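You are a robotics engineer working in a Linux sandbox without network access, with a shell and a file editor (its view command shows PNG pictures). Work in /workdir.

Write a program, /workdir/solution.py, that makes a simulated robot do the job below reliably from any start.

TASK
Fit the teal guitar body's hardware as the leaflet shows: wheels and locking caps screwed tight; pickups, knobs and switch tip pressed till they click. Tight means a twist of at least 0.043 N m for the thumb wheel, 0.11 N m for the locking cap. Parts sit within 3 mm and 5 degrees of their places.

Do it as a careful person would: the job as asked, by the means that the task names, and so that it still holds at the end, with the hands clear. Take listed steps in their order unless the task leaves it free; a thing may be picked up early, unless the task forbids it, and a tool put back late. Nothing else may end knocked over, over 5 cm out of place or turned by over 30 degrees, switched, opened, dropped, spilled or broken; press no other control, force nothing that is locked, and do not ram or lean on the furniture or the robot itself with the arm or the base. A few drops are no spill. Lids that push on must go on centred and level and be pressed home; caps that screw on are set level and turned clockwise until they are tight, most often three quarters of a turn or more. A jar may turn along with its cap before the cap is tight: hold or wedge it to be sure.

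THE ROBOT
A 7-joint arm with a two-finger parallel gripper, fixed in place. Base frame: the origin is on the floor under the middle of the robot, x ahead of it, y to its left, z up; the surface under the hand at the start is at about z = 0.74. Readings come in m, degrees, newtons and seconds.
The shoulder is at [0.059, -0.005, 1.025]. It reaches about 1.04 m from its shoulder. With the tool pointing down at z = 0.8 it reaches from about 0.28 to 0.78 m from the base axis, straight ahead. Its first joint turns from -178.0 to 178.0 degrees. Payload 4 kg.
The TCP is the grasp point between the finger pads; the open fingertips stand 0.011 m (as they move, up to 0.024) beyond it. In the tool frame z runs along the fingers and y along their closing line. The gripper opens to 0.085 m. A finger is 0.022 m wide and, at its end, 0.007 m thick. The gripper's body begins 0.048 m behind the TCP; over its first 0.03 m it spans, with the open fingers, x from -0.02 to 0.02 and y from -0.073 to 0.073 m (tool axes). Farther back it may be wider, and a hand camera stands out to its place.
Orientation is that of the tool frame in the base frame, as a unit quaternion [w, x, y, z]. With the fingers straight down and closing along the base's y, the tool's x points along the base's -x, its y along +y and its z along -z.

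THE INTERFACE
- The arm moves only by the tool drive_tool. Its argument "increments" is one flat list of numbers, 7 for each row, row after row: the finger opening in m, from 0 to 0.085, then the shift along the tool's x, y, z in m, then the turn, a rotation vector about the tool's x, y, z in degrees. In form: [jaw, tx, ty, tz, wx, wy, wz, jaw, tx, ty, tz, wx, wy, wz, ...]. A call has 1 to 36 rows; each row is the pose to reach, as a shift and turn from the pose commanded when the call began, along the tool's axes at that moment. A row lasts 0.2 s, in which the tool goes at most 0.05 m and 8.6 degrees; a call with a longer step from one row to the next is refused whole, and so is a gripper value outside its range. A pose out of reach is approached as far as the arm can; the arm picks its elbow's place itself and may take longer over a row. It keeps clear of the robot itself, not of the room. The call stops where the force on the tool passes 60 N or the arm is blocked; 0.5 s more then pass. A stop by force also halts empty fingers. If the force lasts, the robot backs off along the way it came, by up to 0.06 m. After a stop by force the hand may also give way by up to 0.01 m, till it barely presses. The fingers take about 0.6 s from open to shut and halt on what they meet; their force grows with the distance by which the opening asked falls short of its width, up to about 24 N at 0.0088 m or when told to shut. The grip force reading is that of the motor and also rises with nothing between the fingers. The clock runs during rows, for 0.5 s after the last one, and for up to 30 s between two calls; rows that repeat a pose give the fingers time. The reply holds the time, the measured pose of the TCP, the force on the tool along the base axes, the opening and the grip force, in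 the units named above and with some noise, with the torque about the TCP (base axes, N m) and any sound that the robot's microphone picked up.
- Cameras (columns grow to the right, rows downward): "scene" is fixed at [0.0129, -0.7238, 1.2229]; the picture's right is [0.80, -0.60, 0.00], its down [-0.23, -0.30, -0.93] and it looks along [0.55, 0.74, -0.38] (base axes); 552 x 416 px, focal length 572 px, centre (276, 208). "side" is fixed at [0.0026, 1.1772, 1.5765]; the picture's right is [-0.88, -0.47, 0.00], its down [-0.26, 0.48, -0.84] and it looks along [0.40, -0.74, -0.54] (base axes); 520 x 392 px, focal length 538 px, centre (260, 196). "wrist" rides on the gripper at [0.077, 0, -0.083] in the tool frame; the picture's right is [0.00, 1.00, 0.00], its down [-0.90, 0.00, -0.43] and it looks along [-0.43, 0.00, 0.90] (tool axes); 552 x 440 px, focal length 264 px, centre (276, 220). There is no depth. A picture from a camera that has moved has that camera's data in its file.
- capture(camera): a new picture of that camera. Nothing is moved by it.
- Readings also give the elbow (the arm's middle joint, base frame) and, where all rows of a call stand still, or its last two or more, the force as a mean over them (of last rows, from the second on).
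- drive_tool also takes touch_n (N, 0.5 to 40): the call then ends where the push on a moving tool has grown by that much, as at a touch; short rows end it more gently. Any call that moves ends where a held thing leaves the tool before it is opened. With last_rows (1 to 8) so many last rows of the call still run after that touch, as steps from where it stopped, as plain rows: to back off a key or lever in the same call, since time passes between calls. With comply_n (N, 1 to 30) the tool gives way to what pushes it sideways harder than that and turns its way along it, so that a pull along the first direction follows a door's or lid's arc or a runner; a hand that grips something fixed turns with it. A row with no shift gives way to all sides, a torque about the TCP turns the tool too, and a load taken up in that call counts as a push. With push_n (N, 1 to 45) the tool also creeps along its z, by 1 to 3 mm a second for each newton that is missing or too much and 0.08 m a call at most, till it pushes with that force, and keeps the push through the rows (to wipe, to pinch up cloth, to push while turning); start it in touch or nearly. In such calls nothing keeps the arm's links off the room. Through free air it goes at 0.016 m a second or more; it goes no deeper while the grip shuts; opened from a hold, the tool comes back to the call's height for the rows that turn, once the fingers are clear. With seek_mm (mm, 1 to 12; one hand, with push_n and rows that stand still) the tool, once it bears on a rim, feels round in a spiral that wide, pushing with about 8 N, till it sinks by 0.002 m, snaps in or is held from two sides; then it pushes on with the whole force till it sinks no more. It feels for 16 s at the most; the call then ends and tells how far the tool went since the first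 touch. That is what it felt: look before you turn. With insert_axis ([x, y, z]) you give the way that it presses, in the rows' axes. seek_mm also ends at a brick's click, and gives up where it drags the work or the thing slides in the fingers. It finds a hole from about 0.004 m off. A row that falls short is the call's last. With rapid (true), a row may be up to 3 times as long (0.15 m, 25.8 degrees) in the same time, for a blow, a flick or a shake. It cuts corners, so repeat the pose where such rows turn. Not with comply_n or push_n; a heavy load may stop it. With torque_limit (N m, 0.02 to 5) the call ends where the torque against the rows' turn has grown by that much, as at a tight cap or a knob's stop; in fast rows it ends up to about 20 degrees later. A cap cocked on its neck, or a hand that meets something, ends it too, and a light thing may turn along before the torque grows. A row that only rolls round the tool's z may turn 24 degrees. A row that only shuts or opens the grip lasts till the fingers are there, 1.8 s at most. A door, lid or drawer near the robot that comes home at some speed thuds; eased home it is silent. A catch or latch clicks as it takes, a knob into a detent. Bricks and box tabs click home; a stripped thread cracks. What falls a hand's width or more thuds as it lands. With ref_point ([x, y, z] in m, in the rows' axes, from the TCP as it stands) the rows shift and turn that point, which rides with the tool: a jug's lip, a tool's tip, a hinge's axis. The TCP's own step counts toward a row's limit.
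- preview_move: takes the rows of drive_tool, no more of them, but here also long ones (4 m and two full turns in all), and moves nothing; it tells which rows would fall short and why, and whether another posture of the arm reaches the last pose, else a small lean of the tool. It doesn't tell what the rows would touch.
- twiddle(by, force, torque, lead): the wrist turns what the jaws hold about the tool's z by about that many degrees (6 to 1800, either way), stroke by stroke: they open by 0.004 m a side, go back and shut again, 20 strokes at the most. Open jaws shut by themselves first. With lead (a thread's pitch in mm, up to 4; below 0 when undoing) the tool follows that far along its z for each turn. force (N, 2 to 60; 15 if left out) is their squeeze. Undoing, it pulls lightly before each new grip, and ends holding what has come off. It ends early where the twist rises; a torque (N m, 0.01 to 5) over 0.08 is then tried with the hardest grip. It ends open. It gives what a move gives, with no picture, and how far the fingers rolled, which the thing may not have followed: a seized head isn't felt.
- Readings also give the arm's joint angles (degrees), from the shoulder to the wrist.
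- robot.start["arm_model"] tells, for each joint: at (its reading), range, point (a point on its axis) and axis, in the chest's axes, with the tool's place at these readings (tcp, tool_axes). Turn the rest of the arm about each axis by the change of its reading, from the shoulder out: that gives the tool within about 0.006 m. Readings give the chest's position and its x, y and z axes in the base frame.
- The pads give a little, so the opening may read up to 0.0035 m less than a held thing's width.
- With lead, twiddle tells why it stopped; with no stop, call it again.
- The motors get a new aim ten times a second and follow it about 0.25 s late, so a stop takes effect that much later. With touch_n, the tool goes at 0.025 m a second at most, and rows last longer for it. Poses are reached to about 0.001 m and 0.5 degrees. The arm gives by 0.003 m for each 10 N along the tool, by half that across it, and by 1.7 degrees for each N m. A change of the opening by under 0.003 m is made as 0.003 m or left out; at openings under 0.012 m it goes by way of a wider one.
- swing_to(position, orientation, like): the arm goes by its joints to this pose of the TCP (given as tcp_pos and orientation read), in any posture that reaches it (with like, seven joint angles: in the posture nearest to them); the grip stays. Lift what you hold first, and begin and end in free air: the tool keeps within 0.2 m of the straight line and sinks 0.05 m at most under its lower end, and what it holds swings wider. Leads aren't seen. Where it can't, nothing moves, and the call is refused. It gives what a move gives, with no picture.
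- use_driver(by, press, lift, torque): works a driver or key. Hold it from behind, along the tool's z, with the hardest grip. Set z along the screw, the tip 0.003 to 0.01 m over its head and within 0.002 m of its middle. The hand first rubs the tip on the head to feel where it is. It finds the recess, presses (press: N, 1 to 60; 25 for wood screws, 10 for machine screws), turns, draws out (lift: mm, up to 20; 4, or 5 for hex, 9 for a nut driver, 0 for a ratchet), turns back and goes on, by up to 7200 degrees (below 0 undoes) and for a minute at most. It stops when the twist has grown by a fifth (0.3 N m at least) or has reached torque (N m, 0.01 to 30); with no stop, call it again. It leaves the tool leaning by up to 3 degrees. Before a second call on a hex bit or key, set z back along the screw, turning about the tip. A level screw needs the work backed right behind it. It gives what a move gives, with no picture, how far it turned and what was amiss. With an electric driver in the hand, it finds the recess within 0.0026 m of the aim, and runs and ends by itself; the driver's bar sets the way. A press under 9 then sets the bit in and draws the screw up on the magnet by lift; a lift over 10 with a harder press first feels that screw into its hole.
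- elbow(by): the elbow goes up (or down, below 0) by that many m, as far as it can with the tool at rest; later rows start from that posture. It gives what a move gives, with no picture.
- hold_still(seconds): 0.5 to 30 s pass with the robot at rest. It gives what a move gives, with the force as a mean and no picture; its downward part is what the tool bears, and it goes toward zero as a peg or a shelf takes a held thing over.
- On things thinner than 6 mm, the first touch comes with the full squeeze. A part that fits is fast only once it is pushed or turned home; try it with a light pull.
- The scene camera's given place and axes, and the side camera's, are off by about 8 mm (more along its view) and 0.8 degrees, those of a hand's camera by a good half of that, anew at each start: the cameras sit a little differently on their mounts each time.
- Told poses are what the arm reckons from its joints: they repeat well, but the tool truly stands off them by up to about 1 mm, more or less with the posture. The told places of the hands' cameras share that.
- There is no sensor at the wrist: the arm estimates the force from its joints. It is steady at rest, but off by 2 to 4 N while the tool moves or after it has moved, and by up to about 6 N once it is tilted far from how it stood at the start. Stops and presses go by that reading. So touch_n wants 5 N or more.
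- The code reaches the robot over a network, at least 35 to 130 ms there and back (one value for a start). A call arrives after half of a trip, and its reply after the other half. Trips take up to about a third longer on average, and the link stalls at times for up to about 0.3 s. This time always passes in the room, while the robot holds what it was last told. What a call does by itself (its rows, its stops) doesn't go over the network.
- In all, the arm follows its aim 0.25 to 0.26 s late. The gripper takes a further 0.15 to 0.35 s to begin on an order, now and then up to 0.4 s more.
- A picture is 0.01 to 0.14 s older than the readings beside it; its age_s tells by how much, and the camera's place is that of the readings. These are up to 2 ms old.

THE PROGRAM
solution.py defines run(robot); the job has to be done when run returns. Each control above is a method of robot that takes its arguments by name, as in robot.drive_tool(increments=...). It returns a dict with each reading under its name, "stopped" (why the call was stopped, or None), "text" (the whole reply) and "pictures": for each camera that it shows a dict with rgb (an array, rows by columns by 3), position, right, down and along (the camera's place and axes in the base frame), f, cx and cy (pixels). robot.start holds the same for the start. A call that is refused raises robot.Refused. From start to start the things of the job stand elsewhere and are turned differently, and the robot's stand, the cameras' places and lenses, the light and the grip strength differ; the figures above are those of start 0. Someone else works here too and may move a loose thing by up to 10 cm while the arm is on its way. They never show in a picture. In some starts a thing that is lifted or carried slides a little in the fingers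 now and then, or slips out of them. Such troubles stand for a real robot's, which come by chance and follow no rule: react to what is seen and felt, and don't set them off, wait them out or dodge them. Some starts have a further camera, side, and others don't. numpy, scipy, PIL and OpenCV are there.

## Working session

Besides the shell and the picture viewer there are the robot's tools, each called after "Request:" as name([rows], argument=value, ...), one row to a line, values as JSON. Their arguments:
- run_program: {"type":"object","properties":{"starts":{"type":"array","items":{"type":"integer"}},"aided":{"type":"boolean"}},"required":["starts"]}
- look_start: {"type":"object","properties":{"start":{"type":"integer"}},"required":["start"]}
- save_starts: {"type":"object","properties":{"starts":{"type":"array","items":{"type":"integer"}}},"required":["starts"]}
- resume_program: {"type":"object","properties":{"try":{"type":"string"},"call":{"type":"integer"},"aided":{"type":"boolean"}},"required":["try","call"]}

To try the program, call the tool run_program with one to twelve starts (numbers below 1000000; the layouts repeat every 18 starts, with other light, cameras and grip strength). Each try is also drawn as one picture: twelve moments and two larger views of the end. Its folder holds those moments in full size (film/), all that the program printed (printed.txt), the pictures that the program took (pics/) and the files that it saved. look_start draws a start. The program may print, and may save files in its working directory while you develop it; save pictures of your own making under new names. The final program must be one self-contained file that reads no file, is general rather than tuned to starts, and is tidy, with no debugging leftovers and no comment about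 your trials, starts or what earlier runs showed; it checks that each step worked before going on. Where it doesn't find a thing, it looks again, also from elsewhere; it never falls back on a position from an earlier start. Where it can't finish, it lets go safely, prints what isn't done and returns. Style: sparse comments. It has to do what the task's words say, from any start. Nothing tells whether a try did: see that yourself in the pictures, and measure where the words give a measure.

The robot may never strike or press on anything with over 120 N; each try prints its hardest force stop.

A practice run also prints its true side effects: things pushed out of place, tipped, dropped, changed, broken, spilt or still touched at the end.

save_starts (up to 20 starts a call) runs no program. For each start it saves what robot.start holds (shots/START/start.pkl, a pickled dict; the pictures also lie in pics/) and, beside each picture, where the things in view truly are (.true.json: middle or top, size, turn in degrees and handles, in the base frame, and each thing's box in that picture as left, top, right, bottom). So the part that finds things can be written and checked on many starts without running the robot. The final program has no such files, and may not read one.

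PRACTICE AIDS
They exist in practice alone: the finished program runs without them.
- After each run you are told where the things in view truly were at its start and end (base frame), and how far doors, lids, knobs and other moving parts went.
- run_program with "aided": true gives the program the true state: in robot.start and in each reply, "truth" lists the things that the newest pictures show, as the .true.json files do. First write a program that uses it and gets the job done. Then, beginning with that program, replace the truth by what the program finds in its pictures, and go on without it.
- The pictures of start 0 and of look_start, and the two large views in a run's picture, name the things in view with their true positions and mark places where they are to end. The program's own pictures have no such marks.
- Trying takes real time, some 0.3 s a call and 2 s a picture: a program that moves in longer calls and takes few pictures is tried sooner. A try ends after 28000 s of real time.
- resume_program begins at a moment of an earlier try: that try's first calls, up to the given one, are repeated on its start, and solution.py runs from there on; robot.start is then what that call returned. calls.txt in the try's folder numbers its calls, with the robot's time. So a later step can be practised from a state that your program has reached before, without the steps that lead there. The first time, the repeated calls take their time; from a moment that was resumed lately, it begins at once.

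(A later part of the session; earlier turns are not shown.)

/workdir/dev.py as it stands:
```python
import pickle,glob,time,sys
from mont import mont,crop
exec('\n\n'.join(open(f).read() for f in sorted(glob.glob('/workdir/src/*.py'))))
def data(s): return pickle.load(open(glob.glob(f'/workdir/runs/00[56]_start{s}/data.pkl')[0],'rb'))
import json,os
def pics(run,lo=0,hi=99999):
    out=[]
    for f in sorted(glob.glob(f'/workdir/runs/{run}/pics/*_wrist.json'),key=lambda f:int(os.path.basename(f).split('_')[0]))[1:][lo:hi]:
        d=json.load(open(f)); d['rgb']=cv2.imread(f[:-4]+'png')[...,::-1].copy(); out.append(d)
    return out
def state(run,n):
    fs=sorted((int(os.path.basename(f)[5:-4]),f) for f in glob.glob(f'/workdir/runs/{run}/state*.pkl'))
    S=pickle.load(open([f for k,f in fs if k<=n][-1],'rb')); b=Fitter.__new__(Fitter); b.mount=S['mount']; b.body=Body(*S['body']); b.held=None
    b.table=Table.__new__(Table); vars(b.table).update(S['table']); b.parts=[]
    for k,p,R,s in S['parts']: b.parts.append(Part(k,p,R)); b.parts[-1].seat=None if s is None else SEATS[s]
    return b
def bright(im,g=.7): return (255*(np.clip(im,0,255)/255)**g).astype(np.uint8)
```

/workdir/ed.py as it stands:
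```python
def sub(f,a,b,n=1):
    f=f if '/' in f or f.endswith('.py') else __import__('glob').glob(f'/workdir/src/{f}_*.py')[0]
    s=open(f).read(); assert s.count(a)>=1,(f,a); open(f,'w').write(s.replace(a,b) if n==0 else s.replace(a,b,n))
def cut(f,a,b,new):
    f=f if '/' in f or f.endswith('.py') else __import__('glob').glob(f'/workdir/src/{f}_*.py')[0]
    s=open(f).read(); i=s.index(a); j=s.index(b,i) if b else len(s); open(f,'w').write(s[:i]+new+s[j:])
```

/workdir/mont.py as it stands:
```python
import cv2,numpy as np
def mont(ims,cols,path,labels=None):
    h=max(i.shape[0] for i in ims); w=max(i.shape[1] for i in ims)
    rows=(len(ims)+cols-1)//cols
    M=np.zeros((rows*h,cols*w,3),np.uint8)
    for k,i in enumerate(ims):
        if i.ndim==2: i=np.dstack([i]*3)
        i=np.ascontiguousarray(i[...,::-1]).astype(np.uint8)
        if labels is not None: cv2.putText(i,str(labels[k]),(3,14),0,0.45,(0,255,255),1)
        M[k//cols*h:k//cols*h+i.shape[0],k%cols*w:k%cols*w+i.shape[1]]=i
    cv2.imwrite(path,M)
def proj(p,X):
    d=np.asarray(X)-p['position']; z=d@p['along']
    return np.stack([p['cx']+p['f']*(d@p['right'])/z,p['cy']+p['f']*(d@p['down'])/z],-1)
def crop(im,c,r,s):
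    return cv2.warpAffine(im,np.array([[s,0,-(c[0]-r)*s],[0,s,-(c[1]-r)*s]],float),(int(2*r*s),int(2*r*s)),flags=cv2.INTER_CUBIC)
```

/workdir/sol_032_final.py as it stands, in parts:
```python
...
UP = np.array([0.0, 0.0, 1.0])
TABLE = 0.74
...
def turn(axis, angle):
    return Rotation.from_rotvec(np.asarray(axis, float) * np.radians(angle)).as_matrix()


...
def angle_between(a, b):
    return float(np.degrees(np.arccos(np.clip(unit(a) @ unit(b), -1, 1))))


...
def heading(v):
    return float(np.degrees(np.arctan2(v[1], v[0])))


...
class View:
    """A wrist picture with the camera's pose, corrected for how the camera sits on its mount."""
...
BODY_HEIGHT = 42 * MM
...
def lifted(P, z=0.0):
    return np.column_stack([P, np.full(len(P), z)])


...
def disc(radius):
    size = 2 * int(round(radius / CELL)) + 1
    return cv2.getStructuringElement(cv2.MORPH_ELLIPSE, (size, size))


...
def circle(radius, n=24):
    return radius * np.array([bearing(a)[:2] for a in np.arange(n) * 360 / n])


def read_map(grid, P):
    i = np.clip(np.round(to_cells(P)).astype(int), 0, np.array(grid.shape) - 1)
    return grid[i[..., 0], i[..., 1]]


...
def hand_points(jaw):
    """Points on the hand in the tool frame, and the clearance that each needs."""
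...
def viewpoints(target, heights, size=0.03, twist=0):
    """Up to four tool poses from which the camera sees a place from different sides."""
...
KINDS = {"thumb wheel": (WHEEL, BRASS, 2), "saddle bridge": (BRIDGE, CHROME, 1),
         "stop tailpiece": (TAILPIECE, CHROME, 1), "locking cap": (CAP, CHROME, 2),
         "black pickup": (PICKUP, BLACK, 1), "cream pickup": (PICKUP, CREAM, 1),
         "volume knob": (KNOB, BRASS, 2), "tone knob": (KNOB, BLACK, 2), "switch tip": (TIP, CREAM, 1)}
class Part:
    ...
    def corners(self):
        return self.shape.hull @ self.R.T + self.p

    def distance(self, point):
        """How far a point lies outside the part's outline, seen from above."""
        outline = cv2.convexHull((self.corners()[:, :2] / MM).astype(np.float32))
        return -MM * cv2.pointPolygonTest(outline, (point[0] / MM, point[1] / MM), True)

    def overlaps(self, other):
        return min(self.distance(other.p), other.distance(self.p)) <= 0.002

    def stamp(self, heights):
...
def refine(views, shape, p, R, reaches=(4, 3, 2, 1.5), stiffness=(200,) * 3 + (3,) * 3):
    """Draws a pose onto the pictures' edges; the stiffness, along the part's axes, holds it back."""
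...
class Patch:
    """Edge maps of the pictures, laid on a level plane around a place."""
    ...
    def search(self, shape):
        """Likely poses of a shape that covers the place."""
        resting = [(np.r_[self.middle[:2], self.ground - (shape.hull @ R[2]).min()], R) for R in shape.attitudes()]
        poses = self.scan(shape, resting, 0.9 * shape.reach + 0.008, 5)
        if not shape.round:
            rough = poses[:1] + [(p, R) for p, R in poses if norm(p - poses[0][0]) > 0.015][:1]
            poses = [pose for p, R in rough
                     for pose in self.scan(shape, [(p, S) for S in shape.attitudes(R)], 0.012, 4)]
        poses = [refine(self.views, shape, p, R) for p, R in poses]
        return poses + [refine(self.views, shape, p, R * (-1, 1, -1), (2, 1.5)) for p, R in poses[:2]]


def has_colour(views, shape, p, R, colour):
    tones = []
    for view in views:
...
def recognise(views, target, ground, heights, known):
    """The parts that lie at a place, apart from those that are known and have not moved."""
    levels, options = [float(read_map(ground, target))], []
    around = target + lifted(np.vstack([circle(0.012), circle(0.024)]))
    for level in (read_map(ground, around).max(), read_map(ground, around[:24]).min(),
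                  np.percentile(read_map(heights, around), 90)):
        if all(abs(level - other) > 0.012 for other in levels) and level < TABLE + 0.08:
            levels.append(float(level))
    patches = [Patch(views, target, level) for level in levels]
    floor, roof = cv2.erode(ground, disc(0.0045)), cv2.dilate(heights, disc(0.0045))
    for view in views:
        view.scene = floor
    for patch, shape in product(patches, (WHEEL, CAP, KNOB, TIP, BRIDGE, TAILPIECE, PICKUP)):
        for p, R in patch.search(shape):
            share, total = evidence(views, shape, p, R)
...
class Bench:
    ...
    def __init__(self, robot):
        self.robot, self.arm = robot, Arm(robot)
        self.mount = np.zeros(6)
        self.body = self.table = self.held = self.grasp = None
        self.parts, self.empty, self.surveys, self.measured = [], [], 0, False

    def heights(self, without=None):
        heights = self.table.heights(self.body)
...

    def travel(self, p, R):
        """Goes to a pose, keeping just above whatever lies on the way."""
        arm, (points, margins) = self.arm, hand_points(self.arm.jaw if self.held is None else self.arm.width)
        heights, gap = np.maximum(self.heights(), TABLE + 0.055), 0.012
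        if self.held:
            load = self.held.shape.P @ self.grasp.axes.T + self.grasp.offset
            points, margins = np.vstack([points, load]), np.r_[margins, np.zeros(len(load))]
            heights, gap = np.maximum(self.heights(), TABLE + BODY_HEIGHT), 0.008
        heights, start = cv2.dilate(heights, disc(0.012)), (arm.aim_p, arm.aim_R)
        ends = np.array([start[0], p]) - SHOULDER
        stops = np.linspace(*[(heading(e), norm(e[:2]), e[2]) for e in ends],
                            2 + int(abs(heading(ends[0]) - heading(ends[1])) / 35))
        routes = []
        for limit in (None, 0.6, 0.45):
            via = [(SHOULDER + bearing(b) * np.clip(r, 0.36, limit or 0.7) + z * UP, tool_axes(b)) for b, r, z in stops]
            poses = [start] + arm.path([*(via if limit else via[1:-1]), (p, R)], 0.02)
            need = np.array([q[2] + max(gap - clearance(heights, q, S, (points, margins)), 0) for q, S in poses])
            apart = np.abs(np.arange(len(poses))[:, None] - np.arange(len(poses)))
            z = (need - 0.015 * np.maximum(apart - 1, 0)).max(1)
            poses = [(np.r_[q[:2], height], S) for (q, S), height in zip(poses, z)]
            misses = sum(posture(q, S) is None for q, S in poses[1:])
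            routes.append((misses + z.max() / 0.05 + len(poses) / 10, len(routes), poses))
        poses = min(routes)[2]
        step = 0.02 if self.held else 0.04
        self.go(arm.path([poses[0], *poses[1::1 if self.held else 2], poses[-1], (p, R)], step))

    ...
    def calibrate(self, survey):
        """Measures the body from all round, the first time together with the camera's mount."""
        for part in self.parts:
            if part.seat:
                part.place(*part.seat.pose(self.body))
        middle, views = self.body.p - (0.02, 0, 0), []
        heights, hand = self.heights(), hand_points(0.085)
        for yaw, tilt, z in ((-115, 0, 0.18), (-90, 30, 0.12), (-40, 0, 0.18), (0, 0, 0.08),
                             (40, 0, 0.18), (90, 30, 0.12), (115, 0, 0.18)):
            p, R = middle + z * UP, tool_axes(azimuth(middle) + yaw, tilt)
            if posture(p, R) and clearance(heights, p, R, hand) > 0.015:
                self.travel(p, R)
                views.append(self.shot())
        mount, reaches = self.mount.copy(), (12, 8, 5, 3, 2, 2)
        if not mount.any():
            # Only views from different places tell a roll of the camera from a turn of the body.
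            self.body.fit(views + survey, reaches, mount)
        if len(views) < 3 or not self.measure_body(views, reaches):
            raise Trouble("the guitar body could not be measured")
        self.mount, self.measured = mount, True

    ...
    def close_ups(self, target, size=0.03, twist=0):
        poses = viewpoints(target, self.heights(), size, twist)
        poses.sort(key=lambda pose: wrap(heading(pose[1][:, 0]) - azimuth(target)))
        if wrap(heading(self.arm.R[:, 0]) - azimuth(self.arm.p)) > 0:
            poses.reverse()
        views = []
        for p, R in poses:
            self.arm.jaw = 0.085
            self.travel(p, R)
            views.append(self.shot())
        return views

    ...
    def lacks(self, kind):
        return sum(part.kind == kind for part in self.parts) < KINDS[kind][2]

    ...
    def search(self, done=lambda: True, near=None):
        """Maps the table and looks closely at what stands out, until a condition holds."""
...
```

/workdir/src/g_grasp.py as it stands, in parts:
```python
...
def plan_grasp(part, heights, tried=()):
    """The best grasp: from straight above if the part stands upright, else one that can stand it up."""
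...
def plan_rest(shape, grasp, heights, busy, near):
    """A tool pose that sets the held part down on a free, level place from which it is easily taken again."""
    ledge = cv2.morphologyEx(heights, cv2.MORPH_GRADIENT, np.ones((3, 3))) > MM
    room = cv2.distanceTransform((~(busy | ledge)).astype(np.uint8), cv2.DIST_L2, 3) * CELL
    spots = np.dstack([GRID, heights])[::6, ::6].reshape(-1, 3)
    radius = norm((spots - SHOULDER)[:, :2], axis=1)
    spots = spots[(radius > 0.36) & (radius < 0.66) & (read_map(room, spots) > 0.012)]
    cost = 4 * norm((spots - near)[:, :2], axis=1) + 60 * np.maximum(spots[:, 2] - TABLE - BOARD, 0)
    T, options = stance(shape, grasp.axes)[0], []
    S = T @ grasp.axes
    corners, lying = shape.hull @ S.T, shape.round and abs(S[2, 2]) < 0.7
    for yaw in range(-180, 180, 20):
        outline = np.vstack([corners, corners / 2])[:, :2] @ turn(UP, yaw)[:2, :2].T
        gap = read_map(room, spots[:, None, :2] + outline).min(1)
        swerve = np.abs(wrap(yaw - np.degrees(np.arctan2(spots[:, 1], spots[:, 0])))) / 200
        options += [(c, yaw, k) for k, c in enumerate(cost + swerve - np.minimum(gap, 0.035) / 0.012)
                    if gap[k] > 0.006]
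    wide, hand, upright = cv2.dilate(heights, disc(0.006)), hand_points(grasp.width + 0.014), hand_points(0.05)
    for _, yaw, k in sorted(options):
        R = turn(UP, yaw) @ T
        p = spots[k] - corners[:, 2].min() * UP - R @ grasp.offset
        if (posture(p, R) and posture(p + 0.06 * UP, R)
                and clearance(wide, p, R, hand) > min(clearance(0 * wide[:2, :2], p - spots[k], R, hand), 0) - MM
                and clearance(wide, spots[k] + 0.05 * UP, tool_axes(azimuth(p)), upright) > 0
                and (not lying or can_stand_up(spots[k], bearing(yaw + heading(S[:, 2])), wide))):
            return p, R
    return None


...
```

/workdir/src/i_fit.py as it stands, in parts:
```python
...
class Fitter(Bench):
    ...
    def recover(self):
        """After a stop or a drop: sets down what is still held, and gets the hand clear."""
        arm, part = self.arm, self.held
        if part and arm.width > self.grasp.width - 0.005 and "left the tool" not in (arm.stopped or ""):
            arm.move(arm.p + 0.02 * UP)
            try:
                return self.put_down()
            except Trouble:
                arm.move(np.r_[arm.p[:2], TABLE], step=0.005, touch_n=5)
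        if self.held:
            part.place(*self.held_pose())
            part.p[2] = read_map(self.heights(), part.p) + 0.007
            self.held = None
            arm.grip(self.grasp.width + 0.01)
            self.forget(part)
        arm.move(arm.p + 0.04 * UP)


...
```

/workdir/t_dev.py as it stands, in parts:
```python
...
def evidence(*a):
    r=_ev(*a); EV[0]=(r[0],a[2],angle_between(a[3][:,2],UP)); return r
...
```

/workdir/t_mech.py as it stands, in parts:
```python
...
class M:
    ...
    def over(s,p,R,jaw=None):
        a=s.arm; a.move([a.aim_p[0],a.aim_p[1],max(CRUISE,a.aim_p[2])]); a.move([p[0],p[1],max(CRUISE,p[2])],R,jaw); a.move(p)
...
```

View /workdir/runs/035_start7203/film.png

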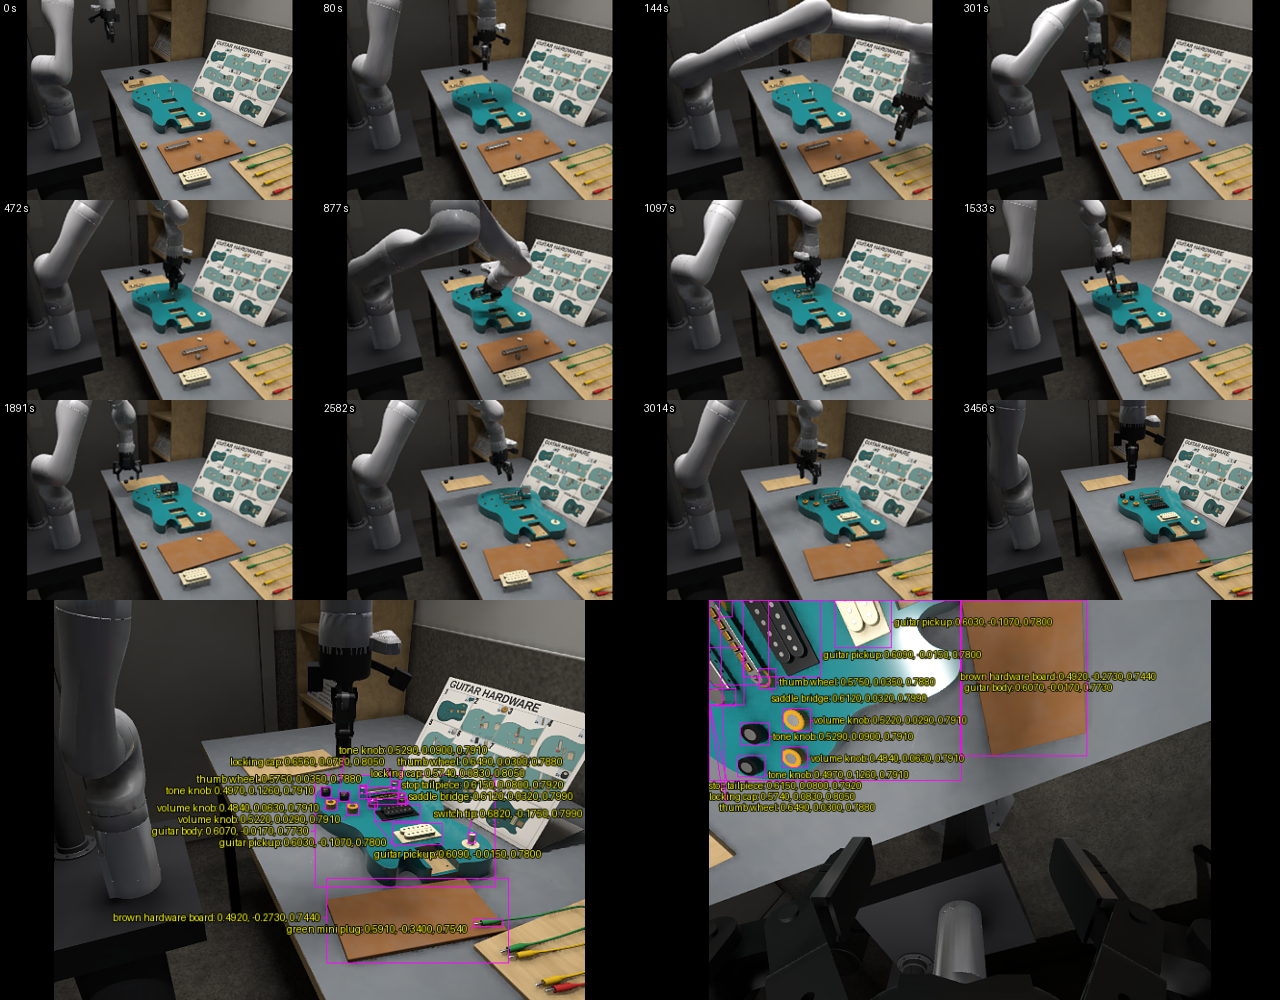

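```bash
cd /workdir && sed -n 178,275p runs/035_start7203/log.txt | cut -c1-210
```

```text
      TRUTH guitar pickup [0.564, 0.396, 0.764] yaw 80.0 tilt 0 body [-315.0, 34.0, -18.0]
    c697 p178 look_at [0.5642, 0.3967, 0.7656] 0.0500 -> (<black pickup [0.5642, 0.3953, 0.7652] T0 s0.75>) 
      c713 p183 feel_down [0.5642, 0.3953, 0.7963] 0.0040 7 -> 0.0000 
      shut 0.0356
    c709 p182 pick <black pickup [0.5642, 0.3953, 0.7652] T0 s0.75> G(straight=True tilt0 yaw-10 jaw0.05 off[0.0, 0.0, 31.1]) -> True w0.0356 j[39.0, 58.0, 4.0, 58.0, -4.0, 64.0, -46.0]
      DROP black pickup [0.527 0.173 0.871]
  c717 p183 recover 
  c719 p183 fetch black pickup
      TRUTH guitar pickup [0.543, 0.155, 0.813] yaw 87.0 tilt 60 body [-73.0, 25.0, 31.0]
    c719 p183 look_at [0.5397, 0.1708, 0.8055] 0.0500 -> () 
    c731 p187 search _ [0.5397, 0.1708, 0.8055]
        c731 p187 rise  -> None 
      c731 p187 map_table  -> None (None, '[0.5148, 0.0834, 0.7822]', [-1.1, 4.0, 2.1, 3.0, -0.4, -6.2])
      c788 p205 look_at [0.507, 0.157, 0.787] 0.0000 -> () 
      c812 p213 look_at [0.5805, 0.139, 0.787] 0.0000 -> () 
      c836 p221 look_at [0.4545, 0.2845, 0.751] 0.0000 -> () 
      c848 p225 look_at [0.4515, 0.3235, 0.751] 0.0000 -> () 
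      c860 p229 look_at [0.5925, 0.325, 0.751] 0.0000 -> () 
      c872 p233 look_at [0.705, 0.1975, 0.751] 0.0000 -> () 
        c884 p237 rise  -> None 
      TRUTH purple mini plug [0.594, -0.578, 0.754] yaw -90.0 tilt 90 body [657.0, 111.0, -28.0]
      c884 p237 map_table  -> None (None, '[0.5148, 0.0834, 0.7822]', [-1.1, 4.0, 2.1, 3.0, -0.4, -6.2])
      c941 p255 look_at [0.513, 0.1075, 0.787] 0.0000 -> () 
      c953 p259 look_at [0.492, 0.2875, 0.751] 0.0000 -> () 
      c965 p263 look_at [0.489, 0.322, 0.751] 0.0000 -> () 
      c977 p267 look_at [0.513, 0.3235, 0.751] 0.0000 -> () 
      c989 p271 look_at [0.4395, 0.2815, 0.751] 0.0000 -> () 
      c1001 p275 look_at [0.5085, -0.038, 0.787] 0.0000 -> () 
      c1013 p279 look_at [0.4845, 0.097, 0.787] 0.0000 -> () 
      c1025 p283 look_at [0.4725, -0.0905, 0.787] 0.0000 -> () 
        c1037 p287 rise  -> None 
      c1037 p287 map_table  -> None (None, '[0.5148, 0.0834, 0.7822]', [-1.1, 4.0, 2.1, 3.0, -0.4, -6.2])
      c1094 p305 look_at [0.606, 0.2725, 0.751] 0.0000 -> () 
      TRUTH guitar pickup [0.524, 0.152, 0.817] yaw 87.0 tilt 81 body [-69.0, 6.0, 35.0]
      TRUTH guitar pickup [0.523, 0.157, 0.813] yaw 88.0 tilt 66 body [-74.0, 5.0, 31.0]
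      c1106 p309 look_at [0.579, 0.283, 0.751] 0.0000 -> () 
      TRUTH guitar pickup [0.511, 0.16, 0.818] yaw 105.0 tilt 85 body [-76.0, -7.0, 36.0]
      c1118 p313 look_at [0.534, 0.1495, 0.787] 0.0000 -> () 
      c1130 p317 look_at [0.5805, 0.157, 0.787] 0.0000 -> () 
      TRUTH guitar pickup [0.509, 0.157, 0.813] yaw 87.0 tilt 66 body [-73.0, -9.0, 31.0]
      c1142 p321 look_at [0.5475, 0.2875, 0.751] 0.0000 -> () 
      TRUTH guitar body [0.607, -0.017, 0.773] yaw -94.0 tilt 0 body [96.0, 97.0, -9.0]
      TRUTH saddle bridge [0.612, 0.032, 0.799] yaw -94.0 tilt 0 body [47.0, 100.0, 17.0]
      TRUTH stop tailpiece [0.615, 0.08, 0.792] yaw -94.0 tilt 0 body [-1.0, 100.0, 10.0]
      TRUTH thumb wheel [0.575, 0.035, 0.788] yaw -121.0 tilt 0 body [45.0, 62.0, 6.0]
      TRUTH locking cap [0.574, 0.083, 0.805] yaw 129.0 tilt 0 body [-2.0, 59.0, 23.0]
      TRUTH thumb wheel [0.649, 0.03, 0.788] yaw -111.0 tilt 0 body [47.0, 137.0, 6.0]
      TRUTH locking cap [0.656, 0.078, 0.805] yaw -171.0 tilt 0 body [-1.0, 141.0, 23.0]
      TRUTH guitar pickup [0.404, -0.349, 0.755] yaw 81.0 tilt 0 body [437.0, -90.0, -27.0]
      TRUTH guitar pickup [0.615, 0.049, 0.813] yaw -77.0 tilt 141 body [30.0, 102.0, 31.0]
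      TRUTH switch tip [0.524, -0.232, 0.755] yaw 41.0 tilt 90 body [315.0, 24.0, -27.0]
      TRUTH guitar leaflet [0.875, 0.018, 0.873] yaw -81.0 tilt 0 body [48.0, 363.0, 91.0]
      TRUTH guitar pickup [0.682, 0.025, 0.798] yaw -34.0 tilt 178 body [50.0, 170.0, 16.0]
      TRUTH brown hardware board [0.492, -0.273, 0.744] yaw -99.0 tilt 0 body [357.0, -6.0, -38.0]
      TRUTH guitar pickup [0.694, 0.065, 0.798] yaw -25.0 tilt 179 body [10.0, 180.0, 16.0]
      c1154 p325 look_at [0.6675, 0.1435, 0.751] 0.0000 -> () 
      c1166 p329 look_at [0.3975, 0.256, 0.751] 0.0000 -> () 
      TRUTH green mini plug [0.591, -0.34, 0.754] yaw -100.0 tilt 90 body [419.0, 97.0, -28.0]
      c1178 p333 look_at [0.5115, 0.064, 0.787] 0.0000 -> () 
      c1190 p337 look_at [0.627, 0.1195, 0.787] 0.0000 -> (<saddle bridge [0.6119, 0.0319, 0.7996] T0 s0.62>) 
      c1214 p345 look_at [0.5985, 0.121, 0.787] 0.0000 -> () 
      c1238 p353 look_at [0.7155, 0.2095, 0.751] 0.0000 -> () 
      c1250 p357 look_at [0.546, 0.091, 0.787] 0.0000 -> () 
      c1274 p365 look_at [0.432, 0.187, 0.787] 0.0000 -> () 
      c1286 p369 look_at [0.381, 0.3295, 0.751] 0.0000 -> () 
      c1298 p373 look_at [0.6375, 0.337, 0.751] 0.0000 -> () 
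        c1310 p377 rise  -> None 
      TRUTH green mini plug [0.59, -0.4, 0.754] yaw -94.0 tilt 90 body [479.0, 98.0, -28.0]
      TRUTH red mini plug [0.598, -0.538, 0.754] yaw -94.0 tilt 90 body [617.0, 113.0, -28.0]
      TRUTH purple mini plug [0.6, -0.561, 0.754] yaw -98.0 tilt 90 body [640.0, 116.0, -28.0]
      c1310 p377 map_table  -> None (None, '[0.6093, -0.0162, 0.7818]', [-1.1, 4.0, 2.1, 3.0, -0.4, -6.2])
      c1388 p402 look_at [0.528, 0.0895, 0.787] 0.0500 -> () 
      c1400 p406 look_at [0.5205, 0.028, 0.787] 0.0500 -> () 
      c1412 p410 look_at [0.6735, 0.058, 0.787] 0.0500 -> (<black pickup [0.6945, 0.064, 0.7987] T179 s0.67>) 
      c1440 p419 feel_down [0.6947, 0.0502, 0.824] 0.0040 7 -> 0.0002 
      shut 0.0411
    c1436 p418 pick <black pickup [0.6945, 0.064, 0.7987] T179 s0.67> G(straight=False tilt50 yaw90 jaw0.066 off[-10.5, -0.0, 26.8]) -> True w0.0411 j[-28.0, 72.0, -34.0, 51.0, -17.0, 74.0, 110.0]
    c1442 p419 put_down 
      c1443 p419 feel_down [0.4349, 0.2068, 0.7822] -> 0.0002 
      ! drive_tool  [0.442, 0.2175, 0.7667] 0.0 [-3.6, -0.4, -2.5] ['stopped in row 10: the held thing left the tool; the commanded pose is now ']
      c1444 p419 lay_over <black pickup [0.4202, 0.1808, 0.7765] T74 s0.67> -> None 
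      TRUTH guitar pickup [0.414, 0.201, 0.755] yaw -15.0 tilt 0 body [-203.0, -210.0, -27.0]
      TRUTH tone knob [0.395, 0.438, 0.756] yaw -87.0 tilt 0 body [-438.0, -245.0, -26.0]
      TRUTH beige hardware board [0.507, 0.405, 0.744] yaw -87.0 tilt 0 body [-413.0, -131.0, -38.0]
    c1447 p419 look_at [0.4274, 0.1918, 0.7597] 0.0500 -> (<black pickup [0.4141, 0.2004, 0.7563] T0 s0.75>) 
      c1463 p424 feel_down [0.4141, 0.2004, 0.7874] 0.0040 7 -> -0.0003 
      shut 0.0356
    c1459 p423 pick <black pickup [0.4141, 0.2004, 0.7563] T0 s0.75> G(straight=True tilt0 yaw75 jaw0.05 off[0.0, 0.0, 31.1]) -> True w0.0356 j[23.0, 36.0, -9.0, 113.0, 10.0, 31.0, 36.0]
  c1465 p424 set_on [black pickup 0,0]
    c1465 p424 look_in_hand  -> (V 0.0002 0.7305) 
    c1468 p425 look_in_hand  -> (V 0.0011 0.6669) 
    c1471 p426 feel_down [0.6091, -0.0161, 0.8094] -> 0.0177 tool xy [-0.6 -0.6] h -1.3 F[-2.7, 0.7, 0.2]
    c1474 p426 feel_down [0.6093, -0.0163, 0.8094] -> 0.0192 tool xy [0.5 0.6] h 0.2 F[-2.5, 0.0, 0.7]
    c1477 p426 feel_down [0.6085, -0.0149, 0.8094] -> 0.0035 tool xy [-0.8 -0.5] h -15.5 F[-3.0, -0.1, 2.3]
      ! drive_tool 26 [0.6082, -0.0154, 0.8116] 0.0356 [-11.7, 1.9, 23.1] ['heard: snap']
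      TRUTH guitar pickup [0.609, -0.015, 0.78] yaw -94.0 tilt 0 body [-1.0, -0.0, -2.0]
  c1481 p426 height_on [black pickup 0,0] -> -0.0164 (0.7269 [-0.3, 0.3, 0.6] 0.6065)
c1493 p430 fit [cream pickup 92,0]
```

```bash
cd /workdir && awk '/fit \[stop tail/{f=1} /fit \[black/{f=0} f' runs/035_start7209/log.txt | cut -c1-200 | grep -v "look_at.*-> ()" | head -60
```

```text
c369 p106 fit [stop tailpiece -96,0]
  c369 p106 fetch stop tailpiece
    c369 p106 rise  -> None 
      c375 p107 feel_down [0.4491, -0.4748, 0.7757] 0.0040 7 -> -0.0001 
      shut 0.0179
    c371 p106 pick <stop tailpiece [0.4491, -0.4748, 0.755] T0 s0.80> G(straight=True tilt0 yaw-56 jaw0.032 off[0.0, 0.0, 20.7]) -> True w0.0179 j[-44.0, 57.0, 15.0, 67.0, -15.0, 58.0, 4.0]
      DROP stop tailpiece [ 0.48  -0.353  0.831]
  c379 p107 recover 
  c381 p107 fetch stop tailpiece
      TRUTH stop tailpiece [0.469, -0.355, 0.746] yaw -160.0 tilt 180 body [176.0, -126.0, -36.0]
    c381 p107 look_at [0.4792, -0.3523, 0.747] 0.0500 -> (<stop tailpiece [0.4691, -0.3553, 0.7461] T177 s0.63>) 
    c405 p115 pick <stop tailpiece [0.4691, -0.3553, 0.7461] T177 s0.63> G(straight=False tilt43 yaw85 jaw0.042 off[6.8, -0.0, 34.6]) -> False w0.0426 j[-62.0, 79.0, -28.0, 28.0, -3.0, 105.0, 133.0]
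    c408 p116 rise  -> None 
    c410 p116 look_at [0.4691, -0.3553, 0.7461] 0.0500 -> (<stop tailpiece [0.4692, -0.3552, 0.7458] T178 s0.64>) 
      c438 p125 feel_down [0.4752, -0.3825, 0.7664] 0.0040 7 -> -0.0003 
      shut 0.0201
    c434 p124 pick <stop tailpiece [0.4692, -0.3552, 0.7458] T178 s0.64> G(straight=False tilt43 yaw85 jaw0.042 off[6.8, -0.0, 34.5]) -> True w0.0201 j[-62.0, 84.0, -35.0, 26.0, 6.0, 105.0, 133.0]
    c440 p125 put_down 
      c441 p125 feel_down [0.4629, -0.3499, 0.8115] -> -0.0003 
      c442 p125 lay_over <stop tailpiece [0.4383, -0.3594, 0.7848] T82 s0.64> -> None 
      TRUTH guitar body [0.59, -0.175, 0.773] yaw -86.0 tilt 0 body [2.0, 3.0, -9.0]
      TRUTH saddle bridge [0.588, -0.125, 0.799] yaw 94.0 tilt 0 body [-48.0, 3.0, 17.0]
      TRUTH stop tailpiece [0.464, -0.357, 0.771] yaw 113.0 tilt 33 body [178.0, -131.0, -11.0]
      TRUTH thumb wheel [0.625, -0.122, 0.788] yaw -140.0 tilt 0 body [-50.0, 40.0, 6.0]
      TRUTH thumb wheel [0.551, -0.127, 0.788] yaw 53.0 tilt 0 body [-48.0, -34.0, 6.0]
    c445 p125 look_at [0.4719, -0.3513, 0.7737] 0.0500 -> (<locking cap [0.4985, -0.3468, 0.7916] T146 s0.69>) 
    c469 p133 search _
        c469 p133 rise  -> None 
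      c469 p133 map_table  -> None (None, '[0.592, -0.1729, 0.782]', [3.9, -5.1, -6.4, -2.0, -1.2, -1.5])
      c547 p158 look_at [0.4275, -0.3695, 0.751] 0.0000 -> (<locking cap [0.4314, -0.3674, 0.7489] T146 s0.73>) 
        c667 p198 rise  -> None 
      c667 p198 map_table  -> None (None, '[0.592, -0.1729, 0.782]', [3.9, -5.1, -6.4, -2.0, -1.2, -1.5])
        c820 p248 rise  -> None 
      c820 p248 map_table  -> None (None, '[0.592, -0.1729, 0.782]', [3.9, -5.1, -6.4, -2.0, -1.2, -1.5])
      TRUTH yellow mini plug [0.644, -0.688, 0.754] yaw -90.0 tilt 90 body [517.0, 17.0, -28.0]
      TRUTH red mini plug [0.644, -0.722, 0.754] yaw -90.0 tilt 90 body [551.0, 14.0, -28.0]
        c1051 p324 rise  -> None 
      c1051 p324 map_table  -> None (None, '[0.592, -0.1729, 0.782]', [3.9, -5.1, -6.4, -2.0, -1.2, -1.5])
      TRUTH yellow mini plug [0.644, -0.652, 0.754] yaw -90.0 tilt 90 body [482.0, 19.0, -28.0]
      TRUTH green synth cable [0.755, -0.6, 0.751] yaw None tilt None body [437.0, 133.0, -31.0]
    fetch RAISED Unfinished no stop tailpiece was found 
  fit RAISED Unfinished no stop tailpiece was found 
FAILED no stop tailpiece was found
c1747 p555 recover 
```

```bash
cd /workdir && awk '/^c593 /{f=1} /fit \[black/{f=0} f' runs/035_start7200/log.txt | cut -c1-190 | head -50; cat > t61.py <<'E'
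from dev import *
from mont import proj
ims=[];lab=[]
for run,L,c0 in (('035_start7203',range(183,187),[0.543,0.155,0.813]),('035_start7209',range(125,129),[0.464,-0.357,0.771])):
    P=pics(run,L[0],L[-1]+1)
    for d in P:
        d={k:np.array(v) for k,v in d.items()}; ims.append(bright(crop(d['rgb'],proj(d,c0),130,1.23)))
mont(ims,4,'v/a.png')
E
python3 t61.py
```

```text
c593 p156 fit [locking cap -96,-41]
  c593 p156 fetch locking cap
    c593 p156 rise  -> None 
    c595 p156 search _
        c595 p156 rise  -> None 
      TRUTH red mini plug [0.694, -0.458, 0.754] yaw -90.0 tilt 90 body [602.0, 63.0, -28.0]
      c595 p156 map_table  -> None (None, '[0.6246, 0.1432, 0.7822]', [-0.0, -0.9, 4.1, 0.4, 3.2, 3.6])
      c652 p174 look_at [0.6525, 0.3685, 0.751] 0.0000 -> () 
      c664 p178 look_at [0.6825, 0.37, 0.751] 0.0000 -> () 
      c676 p182 look_at [0.618, 0.022, 0.787] 0.0000 -> () 
      c688 p186 look_at [0.726, -0.1355, 0.751] 0.0000 -> () 
      c700 p190 look_at [0.657, -0.0995, 0.751] 0.0000 -> () 
      TRUTH green synth cable [0.805, -0.3, 0.751] yaw None tilt None body [445.0, 176.0, -31.0]
      c712 p194 look_at [0.78, -0.2675, 0.751] 0.0000 -> () 
        c724 p198 rise  -> None 
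      TRUTH blue mini plug [0.694, -0.562, 0.754] yaw -90.0 tilt 90 body [706.0, 62.0, -28.0]
      TRUTH blue mini plug [0.694, -0.598, 0.754] yaw -90.0 tilt 90 body [742.0, 62.0, -28.0]
      c724 p198 map_table  -> None (None, '[0.6246, 0.1432, 0.7822]', [-0.0, -0.9, 4.1, 0.4, 3.2, 3.6])
      c781 p216 look_at [0.7245, -0.1055, 0.751] 0.0000 -> () 
      c793 p220 look_at [0.66, -0.0545, 0.787] 0.0000 -> () 
      c805 p224 look_at [0.6435, -0.0365, 0.787] 0.0000 -> () 
      c817 p228 look_at [0.5295, 0.3235, 0.787] 0.0000 -> () 
      c829 p232 look_at [0.78, 0.244, 0.751] 0.0000 -> () 
      c841 p236 look_at [0.594, -0.092, 0.751] 0.0000 -> () 
      c853 p240 look_at [0.6525, 0.1555, 0.787] 0.0000 -> () 
      c865 p244 look_at [0.4635, 0.424, 0.751] 0.0000 -> () 
        c877 p248 rise  -> None 
      c877 p248 map_table  -> None (None, '[0.6246, 0.1432, 0.7822]', [-0.0, -0.9, 4.1, 0.4, 3.2, 3.6])
      c934 p266 look_at [0.6465, 0.2215, 0.787] 0.0000 -> (<locking cap [0.6468, 0.2192, 0.7916] T88 s0.73>) 
      c962 p275 feel_down [0.6461, 0.2161, 0.8128] 0.0040 7 -> -0.0011 
      shut 0.022
    c958 p274 pick <locking cap [0.6468, 0.2192, 0.7916] T88 s0.73> G(straight=False tilt0 yaw86 jaw0.028 off[3.0, -0.0, 21.2]) -> True w0.022 j[20.0, 55.0, -0.0, 62.0, 1.0, 63.0, 65.0]
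    c964 p275 put_down 
      ! drive_tool  [0.579, 0.3476, 0.8245] 0.0 [0.5, -1.8, -0.2] ['stopped in row 14: the held thing left the tool; the commanded pose is now ']
      put_down RAISED Trouble stopped in row 14: the held thing left the tool 
    fetch RAISED Trouble stopped in row 14: the held thing left the tool 
  c965 p275 recover 
  c967 p275 fetch locking cap
      TRUTH locking cap [0.584, 0.331, 0.791] yaw -4.0 tilt 88 body [-188.0, -39.0, 9.0]
    c967 p275 look_at [0.5817, 0.3477, 0.747] 0.0500 -> (<locking cap [0.5845, 0.3296, 0.7916] T89 s0.72>) 
      c995 p284 feel_down [0.597, 0.3269, 0.8119] 0.0040 7 -> -0.0004 
      shut 0.018
    c991 p283 pick <locking cap [0.5845, 0.3296, 0.7916] T89 s0.72> G(straight=False tilt21 yaw-3 jaw0.038 off[-4.9, 0.0, 23.5]) -> True w0.018 j[28.0, 70.0, 14.0, 32.0, -26.0, 95.0, -23.0]
    c997 p284 put_down 
      c998 p284 feel_down [0.5224, 0.424, 0.7722] -> 0.0068 
    c1001 p284 rise  -> None 
      TRUTH locking cap [0.535, 0.425, 0.756] yaw -9.0 tilt 0 body [-283.0, -87.0, -26.0]
    c1003 p284 look_at [0.5375, 0.4246, 0.7602] 0.0500 -> (<locking cap [0.5362, 0.4241, 0.7567] T0 s0.88>) 
      c1019 p289 feel_down [0.5362, 0.4241, 0.7768] 0.0040 7 -> -0.0006 
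      shut 0.0177
```

View /workdir/v/a.png

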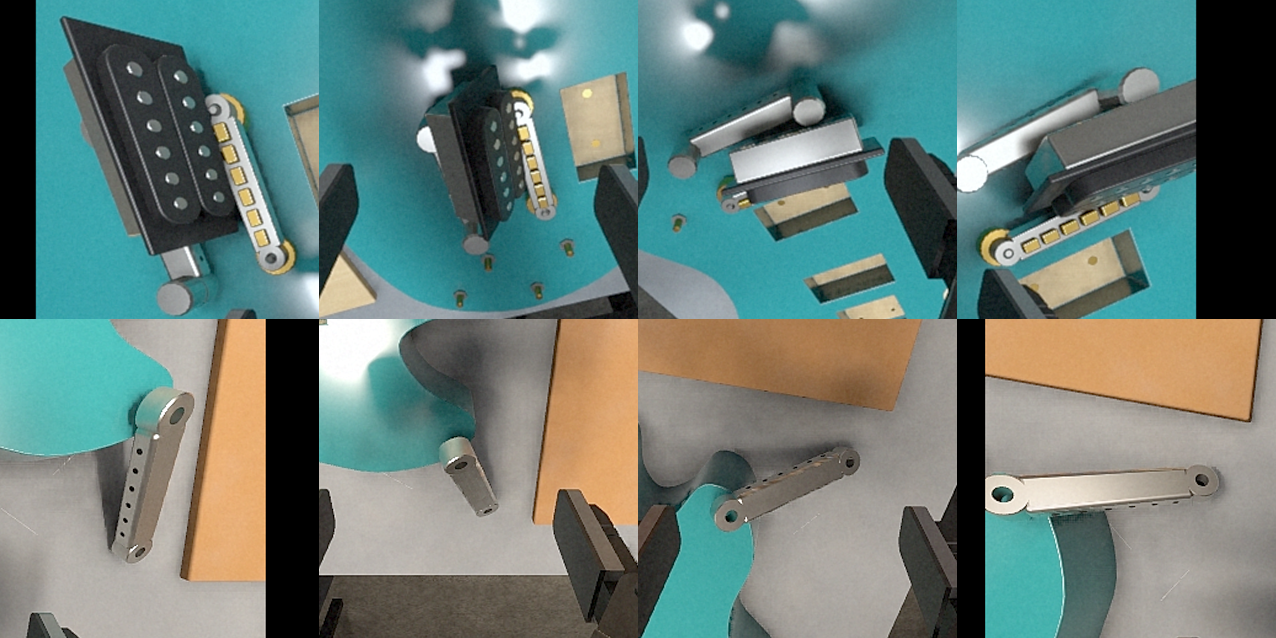

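```bash
cd /workdir && python3 - <<'E'
from ed import *
sub('e','''        return min(self.distance(other.p), other.distance(self.p)) <= 0.002
''','''        stacked = any(a.p[2] > b.corners()[:, 2].max() for a, b in ((self, other), (other, self)))
        return not stacked and min(self.distance(other.p), other.distance(self.p)) <= 0.002
''')
sub('h','''        self.parts, self.empty, self.surveys, self.measured = [], [], 0, False
''','''        self.parts, self.empty, self.surveys, self.measured = [], [], 0, False
        self.dropped = set()
''')
sub('h','''    def travel(self, p, R):''','''    def ceiling(self):
        """The heights, with room for a dropped part that may lie anywhere on the body."""
        heights, shapes = self.heights(), [KINDS[kind][0] for kind in self.dropped if self.lacks(kind)]
        if not shapes:
            return heights
        size = max(np.hypot(shape.width, shape.height) for shape in shapes)
        heights = cv2.dilate(heights, disc(size / 2))
        return heights + np.float32(size - 0.01) * (heights > TABLE + 0.035)

    def travel(self, p, R):''')
sub('h','heights, gap = np.maximum(self.heights(), TABLE + 0.055), 0.012','heights, gap = np.maximum(self.ceiling(), TABLE + 0.055), 0.012')
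sub('h','heights, gap = np.maximum(self.heights(), TABLE + BODY_HEIGHT), 0.008','heights, gap = np.maximum(self.ceiling(), TABLE + BODY_HEIGHT), 0.008')
sub('h','poses = viewpoints(target, self.heights(), size, twist)','poses = viewpoints(target, self.ceiling(), size, twist)')
sub('h','heights, hand = self.heights(), hand_points(0.085)','heights, hand = self.ceiling(), hand_points(0.085)')
sub('i','''            part.p[2] = read_map(self.heights(), part.p) + 0.007
''','''            part.p[2] = read_map(self.heights(), part.p) + 0.007
            self.dropped.add(part.kind)
''')
sub('g','''    for yaw in range(-180, 180, 20):
        outline = np.vstack([corners, corners / 2])[:, :2] @ turn(UP, yaw)[:2, :2].T
''','''    covered = np.vstack([corners, corners / 2])
    if not shape.round and abs(S[2, 1]) > 0.9:
        # A bar on its end needs room to be laid over.
        covered = np.vstack([corners[::4] - length * S[:, 2] for length in np.linspace(0, 2.3 * shape.reach, 8)])
    for yaw in range(-180, 180, 20):
        outline = covered[:, :2] @ turn(UP, yaw)[:2, :2].T
''')
E
cat > t63.py <<'E'
from dev import *
for run,call,lo,tg,kind in (('035_start7203',719,183,[0.5397,0.1708,0.8055],'black pickup'),('035_start7209',445,125,[0.4719,-0.3513,0.7737],'stop tailpiece')):
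    F=state(run,call); F.dropped={kind}; F.parts=[p for p in F.parts if p.kind!=kind]
    vs=[View(q,F.mount) for q in pics(run,lo,lo+4)]; G=F.table.heights(F.body); t=time.time()
    for p in recognise(vs,np.array(tg),G,F.heights(),F.parts):
        g=plan_grasp(p,F.heights())
        print(p.kind,p.p.round(4),round(p.tilt),round(p.score,2),g and (float(g.jaw),round(angle_between(g.R[:,2],-UP)),g.offset.round(3)))
    print(time.time()-t)
    for tg in ([0.5397,0.1708,0.8055],[0.579,0.283,0.751],[0.5475,0.2875,0.751]):
        if kind=='black pickup': print([p.round(3).tolist() for p,R in viewpoints(np.array(tg),F.ceiling())])
E
export OMP_NUM_THREADS=1 OPENBLAS_NUM_THREADS=1; python3 t63.py
```

```text
6.450043201446533
[[0.537, 0.289, 0.865], [0.427, 0.183, 0.895], [0.489, 0.043, 0.865], [0.537, 0.06, 0.883]]
[[0.535, 0.404, 0.828], [0.498, 0.258, 0.858], [0.511, 0.276, 0.858], [0.571, 0.278, 0.858]]
[[0.499, 0.407, 0.828], [0.445, 0.345, 0.841], [0.48, 0.278, 0.858], [0.539, 0.283, 0.858]]
switch tip [ 0.4825 -0.3519  0.7811] 97 0.56 (0.02, 45, array([-0.001, -0.   ,  0.026]))
6.7644288539886475
```

```bash
cd /workdir && cat > t64.py <<'E'
from dev import *
for run,call,lo,tg,kind,c0,Rs in (('035_start7203',719,183,[0.5397,0.1708,0.8055],'black pickup',[0.543,0.155,0.813],[turn(UP,87+a)@turn([0,1,0],r) for a in (0,) for r in (60,-60)]),
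     ('035_start7209',445,125,[0.4719,-0.3513,0.7737],'stop tailpiece',[0.464,-0.357,0.771],[turn(UP,113)@turn([1,0,0],r) for r in (33,-33)])):
    F=state(run,call); F.dropped={kind}; F.parts=[p for p in F.parts if p.kind!=kind]; tg=np.array(tg)
    vs=[View(q,F.mount) for q in pics(run,lo,lo+4)]; G=F.table.heights(F.body); H=F.heights(); sh=KINDS[kind][0]
    around = tg + lifted(np.vstack([circle(0.012), circle(0.024)]))
    lv=[float(read_map(G,tg)),read_map(G, around).max(), read_map(G, around[:24]).min(),np.percentile(read_map(H, around), 90)]; print(kind,np.round(lv,3))
    for v in vs: v.scene=cv2.erode(G,disc(.0045))
    def show(p,R): print('   ',p.round(4),'tilt',round(angle_between(R[:,2],UP)),'yaw',round(heading(R[:,1])-90),np.round(evidence(vs,sh,p,R),2),has_colour(vs,sh,p,R,KINDS[kind][1]))
    for R in Rs: show(*refine(vs,sh,np.array(c0),R,(6,4,3,2,1.5)))
    for l in sorted(set(np.round(lv,3)))+[0.765,0.795]:
        print(' level',l); P=Patch(vs,tg,float(l))
        for p,R in sorted(P.search(sh),key=lambda f:-evidence(vs,sh,*f)[0])[:2]: show(p,R)
E
export OMP_NUM_THREADS=1 OPENBLAS_NUM_THREADS=1; python3 t64.py
```

```text
black pickup [0.782 0.806 0.782 0.799]
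    [0.543  0.1551 0.8127] tilt 61 yaw 85 [3.000e-01 6.668e+02] True
    [0.543  0.1539 0.8133] tilt 59 yaw 82 [6.300e-01 6.554e+02] True
 level 0.782
    [0.5224 0.146  0.7986] tilt 162 yaw 87 [  0.45 288.  ] False
    [0.5269 0.1392 0.7987] tilt 91 yaw 85 [4.00e-01 4.19e+02] False
 level 0.799
    [0.5437 0.1573 0.8114] tilt 68 yaw 82 [  0.5 419.6] True
    [0.5414 0.1491 0.8133] tilt 46 yaw 82 [4.70e-01 6.57e+02] True
 level 0.806
    [0.5422 0.1502 0.813 ] tilt 48 yaw 81 [4.80e-01 6.58e+02] True
    [0.5312 0.1437 0.8203] tilt 134 yaw 81 [  0.41 359.4 ] True
 level 0.765
    [0.5306 0.1468 0.7845] tilt 113 yaw 81 [  0.47 310.8 ] False
    [0.5251 0.1407 0.7804] tilt 93 yaw 79 [  0.43 364.6 ] False
 level 0.795
    [0.5435 0.1559 0.8116] tilt 66 yaw 80 [4.700e-01 5.724e+02] True
    [0.5432 0.1571 0.8106] tilt 68 yaw 80 [  0.46 420.6 ] True
stop tailpiece [0.74  0.782 0.74  0.782]
    [ 0.4647 -0.3563  0.7709] tilt 34 yaw -249 [1.600e-01 2.382e+02] True
    [ 0.4644 -0.3576  0.7711] tilt 33 yaw -253 [  0.81 327.8 ] True
 level 0.74
    [ 0.4679 -0.3576  0.757 ] tilt 162 yaw -255 [  0.46 272.6 ] True
    [ 0.4677 -0.3576  0.7569] tilt 18 yaw -255 [  0.46 272.6 ] True
 level 0.782
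    [ 0.4576 -0.3593  0.7834] tilt 166 yaw -254 [  0.32 318.  ] True
    [ 0.4575 -0.3592  0.7838] tilt 14 yaw -254 [3.100e-01 3.184e+02] True
 level 0.765
    [ 0.4645 -0.3576  0.7711] tilt 33 yaw -253 [  0.81 327.8 ] True
    [ 0.4644 -0.3576  0.7711] tilt 33 yaw -253 [  0.81 327.8 ] True
 level 0.795
    [ 0.4568 -0.3594  0.7851] tilt 167 yaw -254 [3.100e-01 3.164e+02] True
    [ 0.4567 -0.3592  0.7852] tilt 13 yaw -254 [3.000e-01 3.164e+02] True
```

```bash
cd /workdir && python3 - <<'E'
from ed import *
sub('f','''        poses = [refine(self.views, shape, p, R) for p, R in poses]
''','''        poses = [refine(self.views, shape, p, R) for p, R in poses]
        if not shape.round:
            p, R = max(poses, key=lambda pose: evidence(self.views, shape, *pose)[0])
            poses += [refine(self.views, shape, p, R @ turn(rock, 5), (6, 4, 3, 2, 1.5))
                      for rock in ((1, 0, 0), (-1, 0, 0), (0, 2, 0), (0, -2, 0))]
''')
sub('f','''    for level in (read_map(ground, around).max(), read_map(ground, around[:24]).min(),
                  np.percentile(read_map(heights, around), 90)):
''','''    high, low = read_map(ground, around).max(), read_map(ground, around[:24]).min()
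    for level in (high, low, np.percentile(read_map(heights, around), 90), (high + low) / 2 + 0.003):
''')
E
export OMP_NUM_THREADS=1 OPENBLAS_NUM_THREADS=1; python3 t64.py | head -18; python3 t63.py
```

```text
black pickup [0.782 0.806 0.782 0.799]
    [0.543  0.1551 0.8127] tilt 61 yaw 85 [3.000e-01 6.668e+02] True
    [0.543  0.1539 0.8133] tilt 59 yaw 82 [6.300e-01 6.554e+02] True
 level 0.782
    [0.5219 0.1461 0.7987] tilt 162 yaw 88 [  0.46 292.  ] False
    [0.5222 0.146  0.7985] tilt 162 yaw 87 [  0.45 288.  ] False
 level 0.799
    [0.544  0.155  0.8117] tilt 62 yaw 80 [5.40e-01 6.48e+02] True
    [0.5436 0.1552 0.8117] tilt 60 yaw 81 [5.200e-01 6.554e+02] True
 level 0.806
    [0.5423 0.1515 0.813 ] tilt 54 yaw 80 [5.300e-01 6.506e+02] True
    [0.5431 0.1505 0.8131] tilt 50 yaw 80 [5.00e-01 6.54e+02] True
 level 0.765
    [0.5306 0.1468 0.7845] tilt 113 yaw 81 [  0.47 310.8 ] False
    [0.5306 0.1453 0.7824] tilt 111 yaw 78 [  0.47 312.4 ] False
 level 0.795
    [0.5431 0.154  0.8126] tilt 60 yaw 82 [6.000e-01 6.564e+02] True
    [0.5433 0.1542 0.8124] tilt 59 yaw 81 [5.700e-01 6.538e+02] True
black pickup [0.5425 0.1515 0.8135] 53 0.56 (0.055, 15, array([ 0.008, -0.   ,  0.026]))
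7.69033145904541
[[0.537, 0.289, 0.865], [0.427, 0.183, 0.895], [0.489, 0.043, 0.865], [0.537, 0.06, 0.883]]
[[0.535, 0.404, 0.828], [0.498, 0.258, 0.858], [0.511, 0.276, 0.858], [0.571, 0.278, 0.858]]
[[0.499, 0.407, 0.828], [0.445, 0.345, 0.841], [0.48, 0.278, 0.858], [0.539, 0.283, 0.858]]
stop tailpiece [ 0.4644 -0.3576  0.7711] 33 0.81 (0.032, 10, array([ 0.008, -0.   ,  0.021]))
11.1492760181427
```

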